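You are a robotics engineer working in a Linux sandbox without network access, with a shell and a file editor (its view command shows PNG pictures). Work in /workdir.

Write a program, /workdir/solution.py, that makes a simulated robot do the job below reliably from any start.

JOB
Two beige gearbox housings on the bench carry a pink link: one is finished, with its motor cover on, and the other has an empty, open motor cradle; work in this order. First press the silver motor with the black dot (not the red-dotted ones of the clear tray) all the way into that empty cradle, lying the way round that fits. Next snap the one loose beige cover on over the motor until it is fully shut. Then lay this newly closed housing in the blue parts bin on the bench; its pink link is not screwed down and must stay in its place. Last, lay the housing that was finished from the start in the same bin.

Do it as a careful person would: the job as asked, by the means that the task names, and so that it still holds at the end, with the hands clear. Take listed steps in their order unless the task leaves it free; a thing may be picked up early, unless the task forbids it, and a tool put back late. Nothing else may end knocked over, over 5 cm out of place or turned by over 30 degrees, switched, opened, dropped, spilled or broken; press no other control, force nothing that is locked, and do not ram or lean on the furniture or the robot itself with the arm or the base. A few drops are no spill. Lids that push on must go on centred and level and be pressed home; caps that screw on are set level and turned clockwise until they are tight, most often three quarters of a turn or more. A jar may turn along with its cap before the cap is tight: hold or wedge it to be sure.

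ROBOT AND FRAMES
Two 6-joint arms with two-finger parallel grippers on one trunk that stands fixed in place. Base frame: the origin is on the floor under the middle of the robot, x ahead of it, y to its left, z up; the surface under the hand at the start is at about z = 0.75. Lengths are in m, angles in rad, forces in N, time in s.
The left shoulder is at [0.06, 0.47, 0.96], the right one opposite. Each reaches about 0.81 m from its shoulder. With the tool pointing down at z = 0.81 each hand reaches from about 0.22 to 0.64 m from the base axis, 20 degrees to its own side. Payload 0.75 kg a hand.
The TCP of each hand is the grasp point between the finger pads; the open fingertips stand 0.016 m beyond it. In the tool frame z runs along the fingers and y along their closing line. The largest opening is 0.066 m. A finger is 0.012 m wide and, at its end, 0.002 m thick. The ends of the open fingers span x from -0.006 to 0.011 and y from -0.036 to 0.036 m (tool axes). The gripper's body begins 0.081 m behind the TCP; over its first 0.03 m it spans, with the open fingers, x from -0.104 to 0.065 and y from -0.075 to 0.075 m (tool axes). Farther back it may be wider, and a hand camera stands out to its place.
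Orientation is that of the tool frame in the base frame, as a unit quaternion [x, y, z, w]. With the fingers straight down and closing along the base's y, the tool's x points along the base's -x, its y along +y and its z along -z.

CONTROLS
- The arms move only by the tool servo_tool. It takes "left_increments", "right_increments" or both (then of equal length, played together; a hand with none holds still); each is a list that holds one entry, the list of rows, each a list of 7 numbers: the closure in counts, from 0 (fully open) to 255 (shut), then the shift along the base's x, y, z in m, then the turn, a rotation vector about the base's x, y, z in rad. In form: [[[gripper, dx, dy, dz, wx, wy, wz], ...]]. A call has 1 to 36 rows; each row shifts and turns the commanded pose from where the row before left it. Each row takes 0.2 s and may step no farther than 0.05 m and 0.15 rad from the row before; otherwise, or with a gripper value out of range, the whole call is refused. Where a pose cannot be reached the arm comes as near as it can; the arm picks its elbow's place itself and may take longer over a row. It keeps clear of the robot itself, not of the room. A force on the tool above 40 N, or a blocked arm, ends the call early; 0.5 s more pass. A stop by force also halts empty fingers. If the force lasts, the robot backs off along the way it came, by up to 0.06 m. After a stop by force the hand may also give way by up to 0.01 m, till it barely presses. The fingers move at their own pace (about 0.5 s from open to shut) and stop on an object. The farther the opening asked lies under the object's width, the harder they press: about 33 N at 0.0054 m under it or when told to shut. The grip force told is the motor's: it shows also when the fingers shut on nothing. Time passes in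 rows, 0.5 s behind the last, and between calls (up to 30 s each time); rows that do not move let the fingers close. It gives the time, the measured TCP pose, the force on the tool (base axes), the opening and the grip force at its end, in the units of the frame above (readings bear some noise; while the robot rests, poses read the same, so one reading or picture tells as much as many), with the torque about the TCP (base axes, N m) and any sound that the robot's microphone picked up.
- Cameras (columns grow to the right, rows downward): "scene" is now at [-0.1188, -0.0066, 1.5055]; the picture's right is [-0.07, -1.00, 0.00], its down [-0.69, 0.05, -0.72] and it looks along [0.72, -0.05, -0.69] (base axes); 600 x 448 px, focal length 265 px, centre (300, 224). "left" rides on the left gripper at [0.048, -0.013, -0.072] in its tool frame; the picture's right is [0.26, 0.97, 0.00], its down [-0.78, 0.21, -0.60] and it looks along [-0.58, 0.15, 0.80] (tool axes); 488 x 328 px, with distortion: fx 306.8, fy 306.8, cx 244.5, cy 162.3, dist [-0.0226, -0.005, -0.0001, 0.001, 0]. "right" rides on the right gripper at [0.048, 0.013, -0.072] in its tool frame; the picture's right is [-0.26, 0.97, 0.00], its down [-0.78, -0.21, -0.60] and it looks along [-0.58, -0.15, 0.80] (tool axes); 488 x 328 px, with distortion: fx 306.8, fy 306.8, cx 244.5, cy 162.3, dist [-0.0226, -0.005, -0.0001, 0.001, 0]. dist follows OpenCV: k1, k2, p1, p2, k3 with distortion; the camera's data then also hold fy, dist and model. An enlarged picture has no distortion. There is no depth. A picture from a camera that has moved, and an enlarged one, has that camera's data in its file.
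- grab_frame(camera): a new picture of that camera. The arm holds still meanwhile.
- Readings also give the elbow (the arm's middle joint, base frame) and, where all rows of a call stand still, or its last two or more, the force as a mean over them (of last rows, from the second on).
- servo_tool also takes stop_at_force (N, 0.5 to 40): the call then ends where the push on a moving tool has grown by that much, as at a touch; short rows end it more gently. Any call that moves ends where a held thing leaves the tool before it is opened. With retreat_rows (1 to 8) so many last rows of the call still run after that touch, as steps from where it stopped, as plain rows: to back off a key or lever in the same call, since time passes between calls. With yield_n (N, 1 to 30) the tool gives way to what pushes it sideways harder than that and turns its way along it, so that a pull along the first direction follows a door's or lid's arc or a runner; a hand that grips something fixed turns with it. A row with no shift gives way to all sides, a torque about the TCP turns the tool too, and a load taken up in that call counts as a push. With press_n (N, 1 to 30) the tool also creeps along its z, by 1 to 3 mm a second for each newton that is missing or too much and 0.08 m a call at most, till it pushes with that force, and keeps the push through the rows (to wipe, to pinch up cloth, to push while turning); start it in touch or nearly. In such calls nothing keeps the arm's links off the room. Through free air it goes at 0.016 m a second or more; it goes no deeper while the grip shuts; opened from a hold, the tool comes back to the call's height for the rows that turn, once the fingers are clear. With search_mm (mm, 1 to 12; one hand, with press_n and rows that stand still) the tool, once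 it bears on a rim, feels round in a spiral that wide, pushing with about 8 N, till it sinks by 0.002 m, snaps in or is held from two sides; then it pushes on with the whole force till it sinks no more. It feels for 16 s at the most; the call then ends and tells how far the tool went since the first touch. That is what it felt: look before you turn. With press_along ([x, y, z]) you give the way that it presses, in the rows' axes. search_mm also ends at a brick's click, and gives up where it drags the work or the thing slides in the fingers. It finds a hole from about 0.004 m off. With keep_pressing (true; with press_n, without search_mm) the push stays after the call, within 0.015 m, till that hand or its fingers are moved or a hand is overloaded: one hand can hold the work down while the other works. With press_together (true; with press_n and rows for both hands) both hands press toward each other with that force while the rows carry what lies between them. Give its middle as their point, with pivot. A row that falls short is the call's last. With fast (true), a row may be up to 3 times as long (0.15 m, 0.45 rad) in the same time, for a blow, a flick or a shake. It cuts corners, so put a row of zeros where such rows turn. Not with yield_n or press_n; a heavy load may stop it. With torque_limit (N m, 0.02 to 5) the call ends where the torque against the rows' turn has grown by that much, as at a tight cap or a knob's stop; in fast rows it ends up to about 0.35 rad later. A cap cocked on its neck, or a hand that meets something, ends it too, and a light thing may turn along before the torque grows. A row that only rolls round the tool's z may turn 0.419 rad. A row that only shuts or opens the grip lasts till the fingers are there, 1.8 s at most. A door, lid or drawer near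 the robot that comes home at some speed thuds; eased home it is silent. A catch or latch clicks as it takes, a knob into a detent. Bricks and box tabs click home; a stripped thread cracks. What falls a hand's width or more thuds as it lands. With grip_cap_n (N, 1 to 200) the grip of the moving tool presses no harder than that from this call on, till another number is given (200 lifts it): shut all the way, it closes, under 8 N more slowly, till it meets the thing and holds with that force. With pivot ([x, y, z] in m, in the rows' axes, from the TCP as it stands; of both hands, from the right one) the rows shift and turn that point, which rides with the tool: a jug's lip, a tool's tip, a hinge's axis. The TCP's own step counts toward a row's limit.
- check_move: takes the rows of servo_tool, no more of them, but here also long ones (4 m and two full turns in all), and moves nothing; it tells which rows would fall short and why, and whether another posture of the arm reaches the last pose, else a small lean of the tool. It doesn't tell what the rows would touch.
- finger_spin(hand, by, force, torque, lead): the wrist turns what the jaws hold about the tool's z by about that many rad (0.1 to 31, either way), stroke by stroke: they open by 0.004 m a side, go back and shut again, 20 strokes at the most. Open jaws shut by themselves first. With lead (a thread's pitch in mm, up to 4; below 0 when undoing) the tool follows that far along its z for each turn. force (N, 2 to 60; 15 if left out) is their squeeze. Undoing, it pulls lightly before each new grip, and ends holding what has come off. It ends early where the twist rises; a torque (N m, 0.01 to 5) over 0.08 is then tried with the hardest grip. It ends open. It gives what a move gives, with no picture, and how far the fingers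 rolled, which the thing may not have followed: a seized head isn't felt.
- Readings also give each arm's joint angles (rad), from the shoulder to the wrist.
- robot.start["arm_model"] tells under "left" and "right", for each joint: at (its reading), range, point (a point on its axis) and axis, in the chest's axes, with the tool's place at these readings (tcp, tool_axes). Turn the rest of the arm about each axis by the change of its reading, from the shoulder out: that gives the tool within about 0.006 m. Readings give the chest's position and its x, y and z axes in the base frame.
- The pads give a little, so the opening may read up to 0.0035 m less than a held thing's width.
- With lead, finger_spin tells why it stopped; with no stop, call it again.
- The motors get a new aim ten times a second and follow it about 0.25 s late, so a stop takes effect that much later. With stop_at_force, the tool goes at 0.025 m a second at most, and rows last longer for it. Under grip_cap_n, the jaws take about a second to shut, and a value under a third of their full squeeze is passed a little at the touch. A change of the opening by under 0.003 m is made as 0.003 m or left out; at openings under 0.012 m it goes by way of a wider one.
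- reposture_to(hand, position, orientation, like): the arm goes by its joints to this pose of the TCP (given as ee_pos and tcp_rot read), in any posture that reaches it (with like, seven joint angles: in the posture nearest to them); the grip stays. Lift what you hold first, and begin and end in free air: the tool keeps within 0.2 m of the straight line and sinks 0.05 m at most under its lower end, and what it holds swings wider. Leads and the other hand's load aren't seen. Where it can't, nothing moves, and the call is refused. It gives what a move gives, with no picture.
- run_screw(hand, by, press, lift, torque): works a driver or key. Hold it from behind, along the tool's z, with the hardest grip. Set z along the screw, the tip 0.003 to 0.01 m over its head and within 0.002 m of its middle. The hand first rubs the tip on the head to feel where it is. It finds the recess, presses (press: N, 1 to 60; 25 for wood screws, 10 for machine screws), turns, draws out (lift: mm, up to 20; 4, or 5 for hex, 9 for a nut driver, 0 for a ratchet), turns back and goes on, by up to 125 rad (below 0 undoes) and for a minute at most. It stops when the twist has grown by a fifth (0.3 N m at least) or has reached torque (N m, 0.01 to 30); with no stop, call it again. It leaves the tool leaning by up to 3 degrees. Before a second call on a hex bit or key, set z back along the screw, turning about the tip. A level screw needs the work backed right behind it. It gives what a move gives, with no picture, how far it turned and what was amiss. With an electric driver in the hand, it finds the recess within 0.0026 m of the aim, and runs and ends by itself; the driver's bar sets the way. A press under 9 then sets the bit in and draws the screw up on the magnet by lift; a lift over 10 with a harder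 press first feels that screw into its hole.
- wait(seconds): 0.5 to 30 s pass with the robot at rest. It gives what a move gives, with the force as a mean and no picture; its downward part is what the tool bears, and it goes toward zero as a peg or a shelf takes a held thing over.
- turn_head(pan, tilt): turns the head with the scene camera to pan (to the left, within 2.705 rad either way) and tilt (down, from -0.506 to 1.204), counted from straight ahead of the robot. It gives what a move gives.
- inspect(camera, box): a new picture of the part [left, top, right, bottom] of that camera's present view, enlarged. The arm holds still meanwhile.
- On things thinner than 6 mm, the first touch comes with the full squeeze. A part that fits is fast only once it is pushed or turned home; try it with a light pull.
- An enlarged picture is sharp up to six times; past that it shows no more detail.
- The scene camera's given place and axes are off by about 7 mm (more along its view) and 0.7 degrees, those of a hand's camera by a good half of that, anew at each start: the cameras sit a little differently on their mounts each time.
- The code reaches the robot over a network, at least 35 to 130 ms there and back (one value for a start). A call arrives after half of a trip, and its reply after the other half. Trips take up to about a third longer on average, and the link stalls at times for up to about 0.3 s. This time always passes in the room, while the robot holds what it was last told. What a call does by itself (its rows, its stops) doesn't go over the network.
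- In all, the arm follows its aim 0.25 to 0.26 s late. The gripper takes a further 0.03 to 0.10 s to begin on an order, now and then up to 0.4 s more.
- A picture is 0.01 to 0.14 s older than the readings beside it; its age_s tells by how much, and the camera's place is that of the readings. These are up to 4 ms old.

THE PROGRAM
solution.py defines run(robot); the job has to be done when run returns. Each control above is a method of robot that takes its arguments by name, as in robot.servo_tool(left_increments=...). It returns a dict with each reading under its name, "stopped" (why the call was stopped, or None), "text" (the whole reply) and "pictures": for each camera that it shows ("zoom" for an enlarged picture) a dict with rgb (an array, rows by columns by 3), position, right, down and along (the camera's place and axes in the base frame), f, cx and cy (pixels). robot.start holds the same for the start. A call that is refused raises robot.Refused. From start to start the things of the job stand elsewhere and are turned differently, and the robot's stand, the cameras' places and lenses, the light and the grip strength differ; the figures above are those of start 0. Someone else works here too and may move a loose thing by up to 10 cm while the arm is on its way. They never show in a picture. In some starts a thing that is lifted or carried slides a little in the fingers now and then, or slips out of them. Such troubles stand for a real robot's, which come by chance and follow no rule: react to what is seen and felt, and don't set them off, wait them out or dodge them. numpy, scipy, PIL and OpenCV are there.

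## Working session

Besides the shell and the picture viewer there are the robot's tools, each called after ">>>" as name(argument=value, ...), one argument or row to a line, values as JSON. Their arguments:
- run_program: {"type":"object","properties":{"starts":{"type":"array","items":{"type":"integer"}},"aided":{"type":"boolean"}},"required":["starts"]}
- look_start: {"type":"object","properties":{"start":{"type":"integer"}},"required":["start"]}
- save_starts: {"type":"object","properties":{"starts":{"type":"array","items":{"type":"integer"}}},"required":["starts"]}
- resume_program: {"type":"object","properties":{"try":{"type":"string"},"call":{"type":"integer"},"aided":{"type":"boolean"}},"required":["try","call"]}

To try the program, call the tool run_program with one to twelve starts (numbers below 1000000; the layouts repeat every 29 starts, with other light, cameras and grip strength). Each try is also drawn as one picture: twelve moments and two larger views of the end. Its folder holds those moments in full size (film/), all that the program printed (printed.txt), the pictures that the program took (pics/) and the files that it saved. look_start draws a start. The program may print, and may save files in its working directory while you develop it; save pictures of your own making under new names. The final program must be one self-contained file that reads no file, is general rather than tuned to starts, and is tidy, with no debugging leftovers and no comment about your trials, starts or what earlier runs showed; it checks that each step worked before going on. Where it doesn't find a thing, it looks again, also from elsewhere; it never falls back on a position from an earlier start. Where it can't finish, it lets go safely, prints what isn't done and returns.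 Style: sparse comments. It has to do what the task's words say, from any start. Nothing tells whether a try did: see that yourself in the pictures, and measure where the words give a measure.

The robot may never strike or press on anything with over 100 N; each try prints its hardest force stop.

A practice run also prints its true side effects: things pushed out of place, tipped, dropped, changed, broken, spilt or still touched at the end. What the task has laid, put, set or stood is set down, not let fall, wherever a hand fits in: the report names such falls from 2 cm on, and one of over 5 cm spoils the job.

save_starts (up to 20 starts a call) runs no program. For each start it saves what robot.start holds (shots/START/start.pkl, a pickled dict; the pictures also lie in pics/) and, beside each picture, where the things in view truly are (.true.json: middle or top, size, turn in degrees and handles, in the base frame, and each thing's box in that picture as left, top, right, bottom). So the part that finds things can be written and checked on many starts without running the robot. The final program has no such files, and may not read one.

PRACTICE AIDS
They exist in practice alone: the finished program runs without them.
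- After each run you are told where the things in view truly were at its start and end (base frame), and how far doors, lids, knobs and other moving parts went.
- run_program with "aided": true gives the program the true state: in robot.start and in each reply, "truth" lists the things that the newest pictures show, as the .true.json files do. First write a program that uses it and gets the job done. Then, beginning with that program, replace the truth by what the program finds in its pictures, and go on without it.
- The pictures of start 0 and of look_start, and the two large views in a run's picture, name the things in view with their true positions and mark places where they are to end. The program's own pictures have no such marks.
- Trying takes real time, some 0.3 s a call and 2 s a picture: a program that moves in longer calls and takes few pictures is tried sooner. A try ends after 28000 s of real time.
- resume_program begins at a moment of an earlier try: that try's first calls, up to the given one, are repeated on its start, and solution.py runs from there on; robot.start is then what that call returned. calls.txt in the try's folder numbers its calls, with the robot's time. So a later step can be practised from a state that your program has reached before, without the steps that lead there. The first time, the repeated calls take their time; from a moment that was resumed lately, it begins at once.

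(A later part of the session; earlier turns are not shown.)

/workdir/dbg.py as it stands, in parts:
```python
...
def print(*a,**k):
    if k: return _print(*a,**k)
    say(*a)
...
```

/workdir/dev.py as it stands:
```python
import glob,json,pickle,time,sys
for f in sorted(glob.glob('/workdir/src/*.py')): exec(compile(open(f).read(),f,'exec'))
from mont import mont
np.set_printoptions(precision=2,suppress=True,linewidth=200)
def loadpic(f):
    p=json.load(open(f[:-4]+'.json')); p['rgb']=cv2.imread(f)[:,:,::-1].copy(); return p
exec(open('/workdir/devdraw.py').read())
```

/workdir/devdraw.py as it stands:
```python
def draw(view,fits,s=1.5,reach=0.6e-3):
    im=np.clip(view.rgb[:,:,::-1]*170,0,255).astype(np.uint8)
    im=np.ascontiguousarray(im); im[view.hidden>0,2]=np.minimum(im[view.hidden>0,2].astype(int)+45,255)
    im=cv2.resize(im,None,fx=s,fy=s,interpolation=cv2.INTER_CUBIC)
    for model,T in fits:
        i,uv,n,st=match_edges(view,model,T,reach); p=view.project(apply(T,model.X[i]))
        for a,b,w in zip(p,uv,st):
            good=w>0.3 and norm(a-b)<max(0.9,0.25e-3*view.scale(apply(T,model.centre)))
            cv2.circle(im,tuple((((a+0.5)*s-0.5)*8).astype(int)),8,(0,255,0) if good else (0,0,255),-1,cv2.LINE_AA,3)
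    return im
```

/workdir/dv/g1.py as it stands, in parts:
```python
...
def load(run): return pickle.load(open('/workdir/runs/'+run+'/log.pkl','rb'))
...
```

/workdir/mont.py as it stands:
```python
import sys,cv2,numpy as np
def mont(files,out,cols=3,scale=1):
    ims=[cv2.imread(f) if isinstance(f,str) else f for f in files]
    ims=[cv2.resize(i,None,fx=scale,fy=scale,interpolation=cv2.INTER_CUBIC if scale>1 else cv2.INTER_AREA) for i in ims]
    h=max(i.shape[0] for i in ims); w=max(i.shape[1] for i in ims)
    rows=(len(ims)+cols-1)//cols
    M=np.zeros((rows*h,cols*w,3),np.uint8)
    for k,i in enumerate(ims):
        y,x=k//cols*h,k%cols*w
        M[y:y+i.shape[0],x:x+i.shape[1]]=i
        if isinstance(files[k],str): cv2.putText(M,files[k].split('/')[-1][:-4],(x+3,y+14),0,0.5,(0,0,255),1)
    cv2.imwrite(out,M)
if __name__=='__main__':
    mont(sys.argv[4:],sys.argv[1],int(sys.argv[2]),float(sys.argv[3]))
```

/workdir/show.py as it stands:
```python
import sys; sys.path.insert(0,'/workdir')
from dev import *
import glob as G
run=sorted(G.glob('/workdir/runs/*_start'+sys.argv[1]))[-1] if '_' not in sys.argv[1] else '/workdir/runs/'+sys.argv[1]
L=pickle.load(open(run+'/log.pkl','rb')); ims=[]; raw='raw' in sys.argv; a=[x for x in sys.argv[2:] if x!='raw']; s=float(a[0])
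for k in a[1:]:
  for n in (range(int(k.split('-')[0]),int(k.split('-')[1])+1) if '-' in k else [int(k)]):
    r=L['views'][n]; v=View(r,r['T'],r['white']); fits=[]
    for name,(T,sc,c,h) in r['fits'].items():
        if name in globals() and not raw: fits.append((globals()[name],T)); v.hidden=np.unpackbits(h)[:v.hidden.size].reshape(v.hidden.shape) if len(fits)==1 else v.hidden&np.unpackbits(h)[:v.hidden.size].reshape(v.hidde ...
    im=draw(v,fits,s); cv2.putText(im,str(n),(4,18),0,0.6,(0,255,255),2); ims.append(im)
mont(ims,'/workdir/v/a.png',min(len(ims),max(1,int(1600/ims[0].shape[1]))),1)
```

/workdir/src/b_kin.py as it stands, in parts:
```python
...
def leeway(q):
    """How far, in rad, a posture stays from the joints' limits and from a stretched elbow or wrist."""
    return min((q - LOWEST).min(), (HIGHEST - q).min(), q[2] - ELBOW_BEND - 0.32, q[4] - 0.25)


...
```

View /workdir/runs/039_start81/film.png

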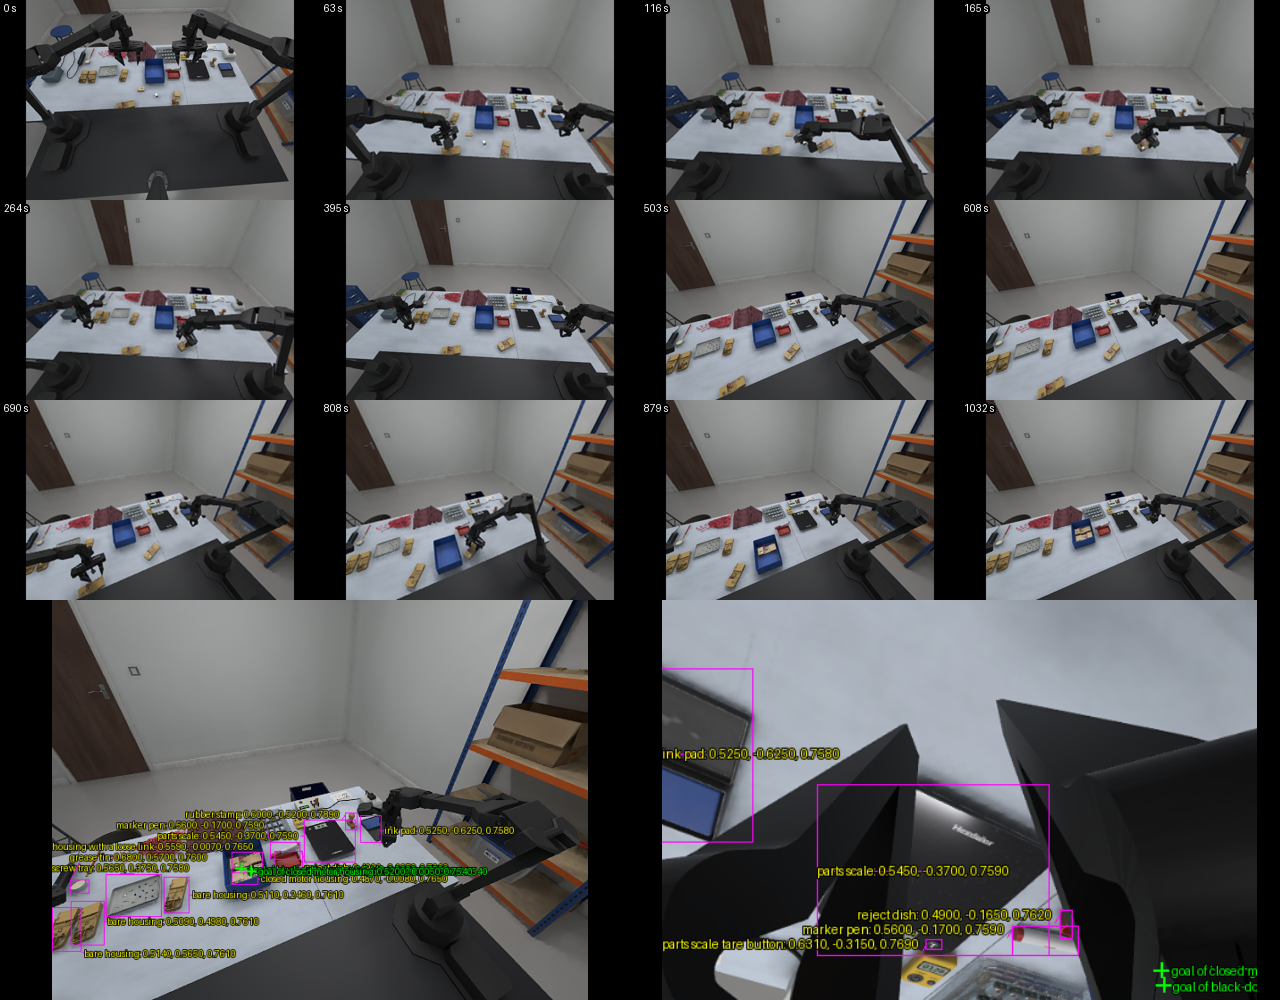

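```bash
cd /workdir && cat lag.py | head -30; python3 lag.py 039_start81 422 453 left | cut -c1-170 | head -60; python3 show.py 81 1 52 53 77 152 153
```

```text
import sys; sys.path.insert(0,'/workdir')
from dev import *
import glob as G
s=sys.argv[1]; run=sorted(G.glob('/workdir/runs/*_start'+s))[-1] if '_' not in s else '/workdir/runs/'+s
L=pickle.load(open(run+'/log.pkl','rb')); t0,t1=float(sys.argv[2]),float(sys.argv[3]); name=sys.argv[4] if len(sys.argv)>4 else 'right'; side=SIDE[name]
np.set_printoptions(formatter={'float':lambda x:'%5.1f'%x})
pc=pq=pp=None
for c,k,r,aims in L['calls']:
    if not t0<=r['time']<=t1: continue
    T=pose(r[name+'_ee_pos'],Rotation.from_quat(r[name+'_tcp_rot']).as_matrix())@TIP
    q=np.delete(r[name+'_joint angles'],2); J=jacobian(q,side); q=q+J.T@np.linalg.solve(J@J.T+0.3*np.eye(3),(T-forward(q,side))[:3,3])
    cmd=inverse(aims[list(SIDE).index(name)],side)
    if pc is not None: print('%6.1f n%-2d dc'%(r['time'],len(k.get(name+'_increments',[[]])[0])),(cmd-pc)[:5]*1e3,'dq',(q-pq)[:5]*1e3,'lag',(cmd-q)[:5]*1e3,'dp',(T[:3,3]-pp)*1e3)
    pc,pq,pp=cmd,q,T[:3,3]
 424.2 n4  dc [-24.4  37.1   7.0  27.4 -45.5] dq [-16.3  30.1  16.1  21.9 -46.0] lag [  8.4   5.0  24.8 -42.7 -74.5] dp [  1.1   4.2 -14.1]
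 425.1 n2  dc [ 18.3  19.4 -10.5 -27.6   0.0] dq [ 12.4   3.1  -6.8 -27.8  -4.9] lag [ 14.3  21.3  21.1 -42.4 -69.6] dp [  0.9  -3.4   0.2]
 426.1 n2  dc [  1.0   2.5   3.0   0.0  -0.0] dq [  0.2   2.0  -3.8   0.1   2.1] lag [ 15.1  21.9  28.0 -42.5 -71.7] dp [  0.2  -0.7   0.1]
 427.1 n2  dc [  1.0 -13.0   6.5   0.0   0.0] dq [ -0.0   0.0  -0.3   4.0   2.8] lag [ 16.1   8.8  34.7 -46.5 -74.6] dp [ -0.6  -0.0  -0.1]
 428.0 n2  dc [  1.0  16.4  -3.0   0.0   0.0] dq [  1.6   1.7  -1.1  -0.2   0.0] lag [ 15.6  23.6  32.8 -46.3 -74.6] dp [ -0.1  -0.2  -0.1]
 429.2 n2  dc [  1.0 -13.0   5.7   0.0   0.0] dq [  2.1  -0.1  -0.3  -5.0   1.9] lag [ 14.4  10.7  38.8 -41.4 -76.4] dp [ -0.2  -0.1  -0.0]
 430.1 n2  dc [  1.0  -0.0   1.5   0.0   0.0] dq [  0.1   0.0   0.0   0.0   0.0] lag [ 15.4  10.7  40.3 -41.4 -76.5] dp [ -0.1   0.0   0.0]
 431.1 n2  dc [  1.0  15.7  -3.0   0.0   0.0] dq [  1.1   0.0   0.2  -2.0  -1.9] lag [ 15.3  26.3  37.1 -39.4 -74.6] dp [ -0.1  -0.2  -0.0]
 432.0 n2  dc [  1.0 -13.0   5.7   0.0   0.0] dq [  0.2  -0.0  -0.3  -1.9   1.9] lag [ 16.1  13.4  43.0 -37.5 -76.5] dp [  0.0   0.1   0.0]
 433.0 n2  dc [  1.0   0.0   1.5   0.0  -0.0] dq [ -0.1   0.3   0.3  -0.0   0.1] lag [ 17.2  13.1  44.2 -37.4 -76.5] dp [ -0.1   0.3  -0.3]
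 433.9 n2  dc [  1.0  15.3  -3.0  -0.0  -0.0] dq [  0.1   0.1  -0.0   0.0  -0.0] lag [ 18.1  28.3  41.2 -37.5 -76.5] dp [ -0.1  -0.1  -0.1]
 434.9 n2  dc [  1.0   2.5   0.0  -0.0  -0.0] dq [  1.4  -0.0  -0.0  -0.2   0.0] lag [ 17.7  30.8  41.2 -37.3 -76.5] dp [  0.0   0.0   0.0]
 435.9 n2  dc [  1.0   2.5   0.0  -0.0   0.0] dq [  0.1   0.1   0.3   0.0  -1.8] lag [ 18.6  33.2  41.0 -37.3 -74.7] dp [ -0.1  -0.1  -0.0]
 436.8 n2  dc [  1.0 -13.0   5.2  -0.0   0.0] dq [  2.2  -0.2  -0.1  -1.9   2.0] lag [ 17.4  20.4  46.3 -35.4 -76.7] dp [ -0.7  -0.1   0.2]
 437.8 n2  dc [ -1.0  15.1  -3.0   0.0   0.0] dq [ -0.0  -1.5   1.4  -0.0  -1.9] lag [ 16.4  37.1  41.9 -35.4 -74.8] dp [ -0.1   0.1  -0.0]
 438.7 n2  dc [  0.0   2.5   0.0  -0.0   0.0] dq [ -0.1  -0.0  -0.0   2.0  -0.0] lag [ 16.5  39.6  41.9 -37.3 -74.8] dp [ -0.1  -0.1   0.0]
 439.7 n2  dc [  0.0   2.5   0.0  -0.0  -0.0] dq [ -0.0   0.1   0.0  -0.0  -0.0] lag [ 16.5  42.0  41.9 -37.3 -74.8] dp [  0.0   0.0  -0.1]
 440.6 n2  dc [  0.0   2.5   0.0  -0.0   0.0] dq [  0.0  -0.0  -0.1   0.0  -0.0] lag [ 16.5  44.5  41.9 -37.4 -74.7] dp [  0.0  -0.1   0.0]
 441.6 n2  dc [  0.0   2.5   0.0   0.0  -0.0] dq [  0.1   0.0   0.0   0.0   0.0] lag [ 16.4  47.0  41.9 -37.4 -74.7] dp [ -0.1   0.0   0.0]
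 442.6 n2  dc [  0.0   2.5   0.0   0.0  -0.0] dq [  0.0   0.0   0.0   0.0   0.0] lag [ 16.4  49.5  41.9 -37.4 -74.7] dp [  0.0   0.0   0.0]
 443.5 n2  dc [  0.0   2.5   0.0  -0.0  -0.0] dq [  0.1   1.4  -0.4   0.0  -0.0] lag [ 16.3  50.6  42.3 -37.4 -74.7] dp [ -0.1   0.0   0.0]
 444.5 n2  dc [  0.0 -13.0   0.0  -0.0   0.0] dq [  0.0  -0.0  -0.1   0.0  -0.0] lag [ 16.3  37.6  42.3 -37.4 -74.7] dp [  0.0  -0.1   0.0]
 450.6 n4  dc [  0.0   0.0   0.0   0.0   0.0] dq [  1.9   0.1  -1.0  -0.0  -0.0] lag [ 14.4  37.5  43.3 -37.4 -74.7] dp [ -0.3  -0.7   0.1]
 452.6 n2  dc [  0.0   0.0   0.0   0.0   0.0] dq [ -0.1  -0.3  -0.2  -0.0  -0.1] lag [ 14.4  37.8  43.5 -37.4 -74.6] dp [  0.2  -0.2   0.3]
```

View /workdir/v/a.png

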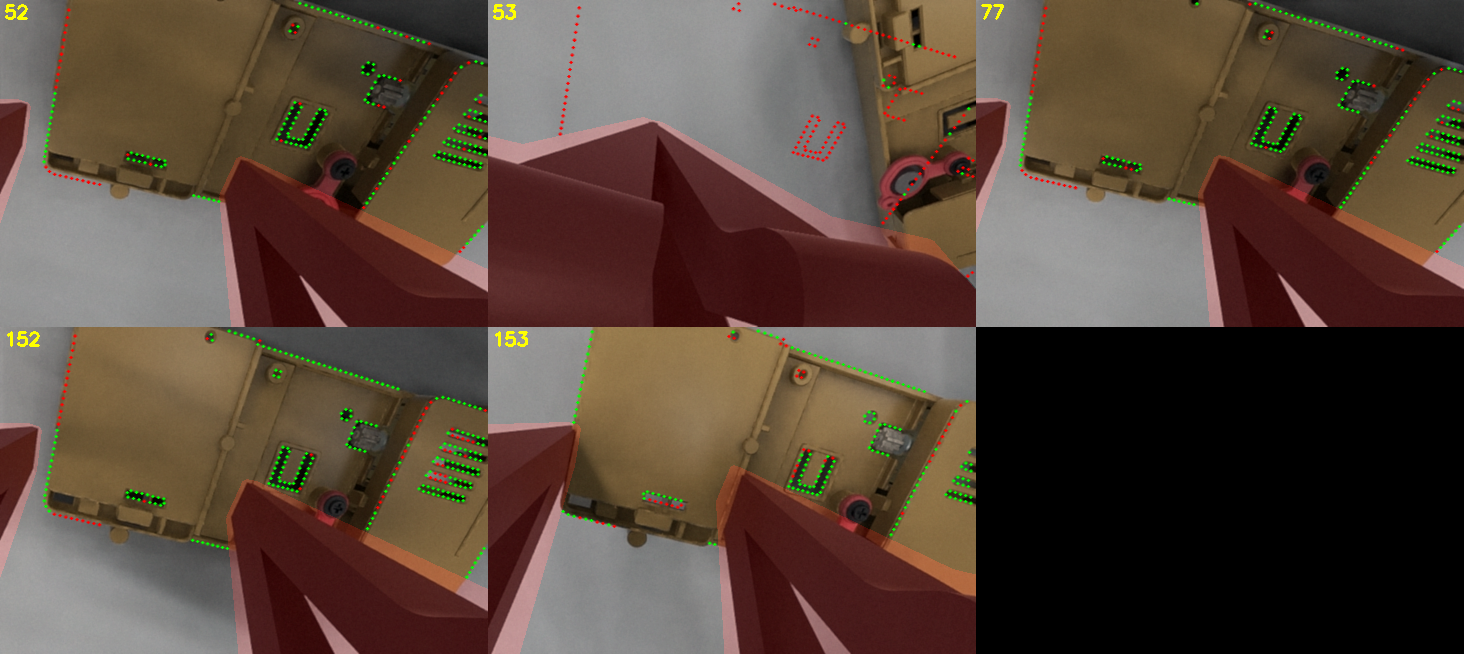

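```bash
cd /workdir && python3 - <<'E'
import pickle,numpy as np
L=pickle.load(open('runs/039_start81/log.pkl','rb'))
for a,b in ((318,352),(443,453),(585,595),(693,732)):
    pr=None
    for c,k,r,aims in L['calls']:
        if a<=r['time']<=b:
            rows=k.get('left_increments',[[]])[0]
            print('%.1f n%d cl%s w%.1f g%.0f z%.1f'%(r['time'],len(rows),rows[0][0] if rows else '',r['left_width']*1e3,r['left_grip_force'],r['left_ee_pos'][2]*1e3),np.round(r['left_force']),end=' | ')
    print('\n')
E
grep -h "take" runs/0[23]*/log.txt | grep "width 0.04[123]" | wc -l;  grep -H "take" runs/0[23]*/log.txt | grep "width 0.04[123]" | cut -c1-140 | tail -20
```

```text
318.8 n2 cl62 w49.8 g0 z793.8 [-3.  1. -2.] | 319.9 n2 cl62 w49.8 g0 z792.2 [-0.  2.  4.] | 320.9 n2 cl62 w49.8 g0 z792.0 [ 4. -5. -5.] | 321.8 n2 cl62 w49.8 g0 z791.9 [ 3. -5. -4.] | 323.2 n4 cl62 w49.8 g0 z779.5 [ 2. -3. -1.] | 324.1 n2 cl62 w49.8 g0 z779.6 [-1.  3.  5.] | 325.1 n2 cl62 w49.8 g0 z779.5 [ 1. -0.  6.] | 326.1 n2 cl62 w49.7 g0 z779.1 [-2.  5.  6.] | 327.0 n2 cl62 w49.8 g0 z779.0 [-3.  4.  6.] | 328.0 n2 cl62 w49.8 g0 z779.0 [ 3. -3. 10.] | 328.9 n2 cl62 w49.7 g0 z779.0 [ 3. -2. 11.] | 329.9 n2 cl62 w49.4 g0 z778.9 [-3.  7. 10.] | 330.8 n2 cl62 w49.7 g0 z778.9 [-3.  6. 12.] | 331.8 n2 cl62 w49.7 g0 z778.9 [ 6. -5.  9.] | 332.8 n2 cl62 w49.6 g0 z778.9 [ 6. -7. 10.] | 333.7 n2 cl62 w49.6 g0 z778.8 [ 5. -5. 16.] | 334.7 n2 cl62 w49.7 g0 z778.9 [ 5. -6. 13.] | 335.6 n2 cl62 w49.4 g0 z778.9 [ 3. -1. 15.] | 336.6 n2 cl62 w49.4 g0 z778.9 [ 2. -1. 17.] | 337.6 n2 cl62 w49.4 g0 z778.9 [ 4. -4. 19.] | 338.5 n2 cl62 w49.4 g0 z778.9 [ 4. -5. 20.] | 339.5 n2 cl62 w49.4 g0 z778.9 [-3.  7. 20.] | 340.4 n2 cl62 w49.6 g0 z778.8 [ 4. -5. 14.] | 346.6 n4 cl255 w43.0 g20 z778.8 [ 3. -3. 15.] | 349.8 n13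 cl255 w0.0 g13 z809.3 [ 3. -2. -3.] | 351.3 n2 cl70 w47.9 g0 z809.3 [ 4. -3. -2.] | 

443.5 n2 cl62 w49.9 g0 z778.8 [ 4.  0. 28.] | 444.5 n2 cl62 w50.0 g0 z778.8 [-1.  7. 20.] | 450.6 n4 cl255 w46.3 g21 z778.9 [ 1.  2. 20.] | 452.6 n2 cl62 w49.7 g0 z779.2 [-1. -1.  1.] | 

585.8 n2 cl62 w49.3 g0 z778.2 [-2.  2. 29.] | 586.8 n2 cl62 w49.1 g0 z778.2 [ 1. -2. 24.] | 592.9 n4 cl255 w44.2 g21 z778.2 [ 0. -1. 24.] | 594.0 n2 cl62 w50.4 g0 z777.9 [-0. -0. 25.] | 

693.8 n2 cl62 w50.0 g0 z790.2 [ 2. -4. -4.] | 695.3 n4 cl62 w50.0 g0 z778.4 [-2.  1. -0.] | 696.2 n2 cl62 w50.2 g1 z778.4 [-6.  8.  6.] | 697.2 n2 cl62 w50.3 g1 z778.1 [-9. 11.  9.] | 698.2 n2 cl62 w50.2 g1 z777.9 [-6.  6. 10.] | 699.1 n2 cl62 w50.3 g1 z777.9 [-4.  6. 12.] | 700.1 n2 cl62 w50.2 g0 z777.8 [ 0. -2. 14.] | 701.0 n2 cl62 w50.2 g1 z777.8 [ 6. -4. 16.] | 702.0 n2 cl62 w50.2 g1 z777.7 [ 4. -4. 15.] | 703.0 n2 cl62 w49.9 g0 z777.7 [-1.  1. 14.] | 703.9 n2 cl62 w50.0 g0 z777.8 [-2.  4. 16.] | 704.9 n2 cl62 w50.0 g0 z777.7 [ 0.  1. 18.] | 705.8 n2 cl62 w50.2 g0 z777.7 [ 6. -4. 21.] | 706.8 n2 cl62 w50.2 g0 z777.7 [ 5. -4. 24.] | 707.8 n2 cl62 w49.6 g0 z777.7 [-2.  3. 22.] | 708.7 n2 cl62 w49.6 g0 z777.7 [-0.  2. 22.] | 709.7 n2 cl62 w49.6 g0 z777.7 [-0.  1. 22.] | 710.6 n2 cl62 w49.6 g0 z777.6 [ 2. -1. 24.] | 711.6 n2 cl62 w49.6 g0 z777.6 [ 2. -1. 27.] | 712.6 n2 cl62 w49.7 g0 z777.6 [ 0. -1. 29.] | 713.5 n2 cl62 w49.9 g0 z777.7 [ 2. -4. 23.] | 719.7 n4 cl255 w42.8 g21 z777.7 [-0. -1. 21.] | 722.8 n13 cl255 w40.3 g24 z811.1 [ 1. -2. -2.] | 724.1 n3 cl255 w40.3 g24 z811.0 [-1. -0. -2.] | 725.4 n4 cl255 w40.3 g24 z788.1 [-4.  4. -1.] | 726.4 n2 cl255 w40.3 g24 z787.0 [-7.  7.  4.] | 727.3 n2 cl255 w40.3 g25 z787.6 [-1.  2.  0.] | 729.1 n5 cl255 w40.3 g25 z780.1 [-1. -1.  1.] | 730.1 n2 cl70 w48.2 g0 z780.2 [-3.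  1. -0.] | 731.5 n4 cl70 w48.2 g0 z810.5 [-2.  2. -2.] | 

3
runs/029_start51/log.txt: 116.9 take housing  width 0.0426 hold (9.4 -40.5 13.1 | 179.0 t14.3) 
runs/039_start81/log.txt: 346.6 take finished width 0.043 hold (9.7 -39.2 12.8 | 39.0 t0.4) cpu 8.3
runs/039_start81/log.txt: 719.7 take finished width 0.0428 hold (10.3 -40.8 13.9 | 2.0 t14.5) cpu 7.9
```

```bash
cd /workdir && python3 show.py 81 2 77 152 raw
```

```text
(no output)
```

View /workdir/v/a.png

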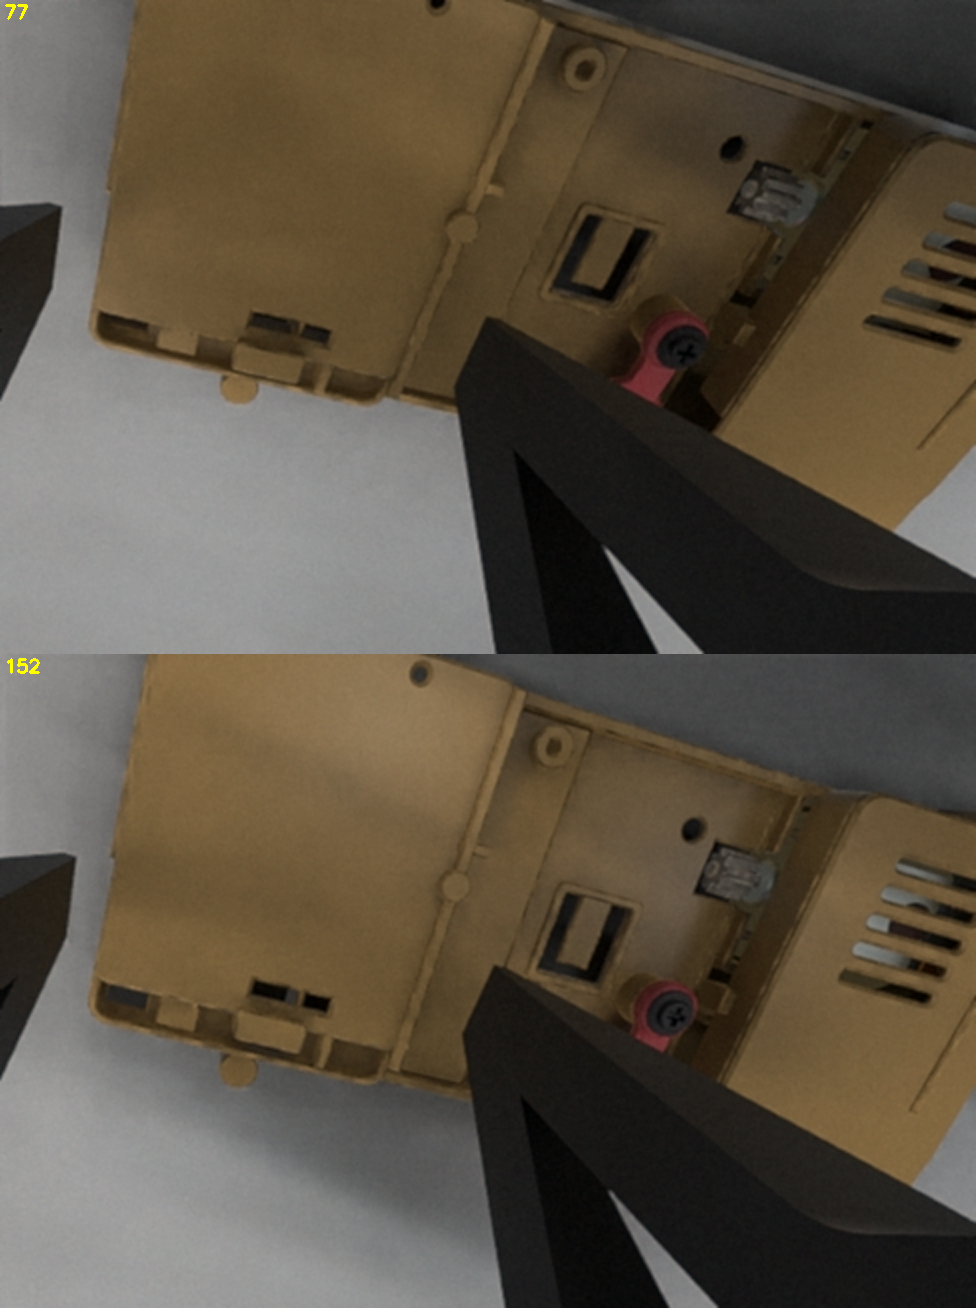

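```bash
cd /workdir && python3 - <<'E'
from dev import *
L=pickle.load(open('runs/039_start81/log.pkl','rb'))
for c,k,r,aims in L['calls']:
    if 185<=r['time']<=219:
        q=np.delete(r['left_joint angles'],2)
        print('%.1f'%r['time'],q.round(2),'%.2f'%leeway(q),np.round(r['left_ee_pos'],3),r['left_width'])
E
grep "glance\|slide_bin" runs/039_start81/log.txt | cut -c1-150; grep -h "glance" runs/03[3-9]*/log.txt | sed -E 's/.*BIN //' | tr '\n' ' '; python3 show.py 81 1 157-161
```

```text
185.2 [ 1.    0.64  1.69 -0.49  0.68 -1.82] 0.43 [0.37 0.1  0.77] 0.0514
189.1 [ 1.25  1.04  0.78 -0.13  0.98 -2.91] 0.14 [ 0.28 -0.14  0.8 ] 0.0509
193.9 [ 1.23  1.23  0.34 -0.06  1.38 -2.97] -0.17 [ 0.28 -0.13  0.81] 0.0509
194.8 [ 1.24  1.23  0.35 -0.06  1.35 -2.96] -0.16 [ 0.28 -0.14  0.81] 0.0509
195.8 [ 1.24  1.23  0.36 -0.06  1.35 -2.96] -0.15 [ 0.28 -0.13  0.8 ] 0.0509
196.8 [ 1.24  1.23  0.37 -0.06  1.36 -2.96] -0.15 [ 0.28 -0.13  0.8 ] 0.0509
198.4 [ 1.24  1.23  0.32 -0.05  1.43 -2.96] -0.20 [ 0.28 -0.13  0.81] 0.0509
202.8 [ 1.24  1.24  0.28 -0.05  1.55 -2.97] -0.24 [ 0.27 -0.11  0.82] 0.0509
206.8 [ 1.24  1.24  0.27 -0.05  1.66 -2.98] -0.25 [ 0.26 -0.09  0.82] 0.0509
210.6 [ 1.24  1.24  0.37 -0.05  1.71 -2.98] -0.15 [ 0.26 -0.07  0.8 ] 0.0509
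216.3 [ 1.24  1.22  0.38 -0.05  1.74 -2.98] -0.14 [ 0.25 -0.06  0.8 ] 0.0007
218.2 [ 1.24  1.23  0.36 -0.05  1.76 -2.98] -0.16 [ 0.25 -0.06  0.81] 0.0588
 778.1 slide_bin (343.7 -1.4 750.0 | 88.9 t0.0) -> (338.1 -0.4 750.0 | 89.7 t0.0) 
 778.1 glance (307.4 7.3 750.0 | 89.9 t0.2) v157 BIN 0.57/278 
 796.9 glance (343.4 4.7 750.1 | 89.7 t0.9) v161 BIN 0.78/337 
 822.8 glance (339.9 -0.8 750.1 | 89.7 t0.7) v171 BIN 0.79/337 
 852.3 glance (339.8 -0.6 750.1 | 89.7 t0.8) v175 BIN 0.78/337 
 935.0 glance (343.4 4.6 750.1 | 89.7 t0.9) v193 BIN 0.78/337 
 977.8 glance (343.4 7.1 750.1 | 89.8 t0.8) v197 BIN 0.73/337 
1027.1 slide_bin (516.6 -1.4 750.0 | 90.0 t0.0) -> (516.6 0.9 750.0 | 89.2 t0.0) 
0.53/337  0.65/337  0.64/337  0.64/337  0.60/357  0.64/357  0.60/357  0.61/357  0.63/357  0.78/357  0.83/356  0.84/357  0.88/357  0.51/367  0.50/410  0.79/393  0.61/411  0.64/337  0.62/337  0.63/337  0.75/337  0.67/356  0.47/357  0.57/357  0.67/357  0.59/337  0.59/337  0.58/337  0.58/337  0.62/357  0.60/356  0.60/356  0.60/356  0.59/357  0.60/356  0.59/356  0.61/357  0.60/356  0.56/357  0.55/357  0.64/357  0.69/411  0.63/411  0.50/411  0.73/411  0.69/337  0.81/337  0.82/338  0.78/338  0.59/357  0.65/357  0.59/357  0.59/357  0.61/411  0.61/411  0.61/411  0.68/411  0.50/337  0.57/337  0.55/337  0.55/337  0.67/336  0.76/336  0.79/336  0.72/336  0.60/337  0.74/337  0.74/337  0.73/337  0.53/337  0.58/337  0.58/337  0.56/337  0.56/336  0.65/337  0.72/336  0.80/337  0.57/278  0.78/337  0.79/337  0.78/337  0.78/337  0.73/337  0.56/336  0.54/336  0.56/336  0.55/336  
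```

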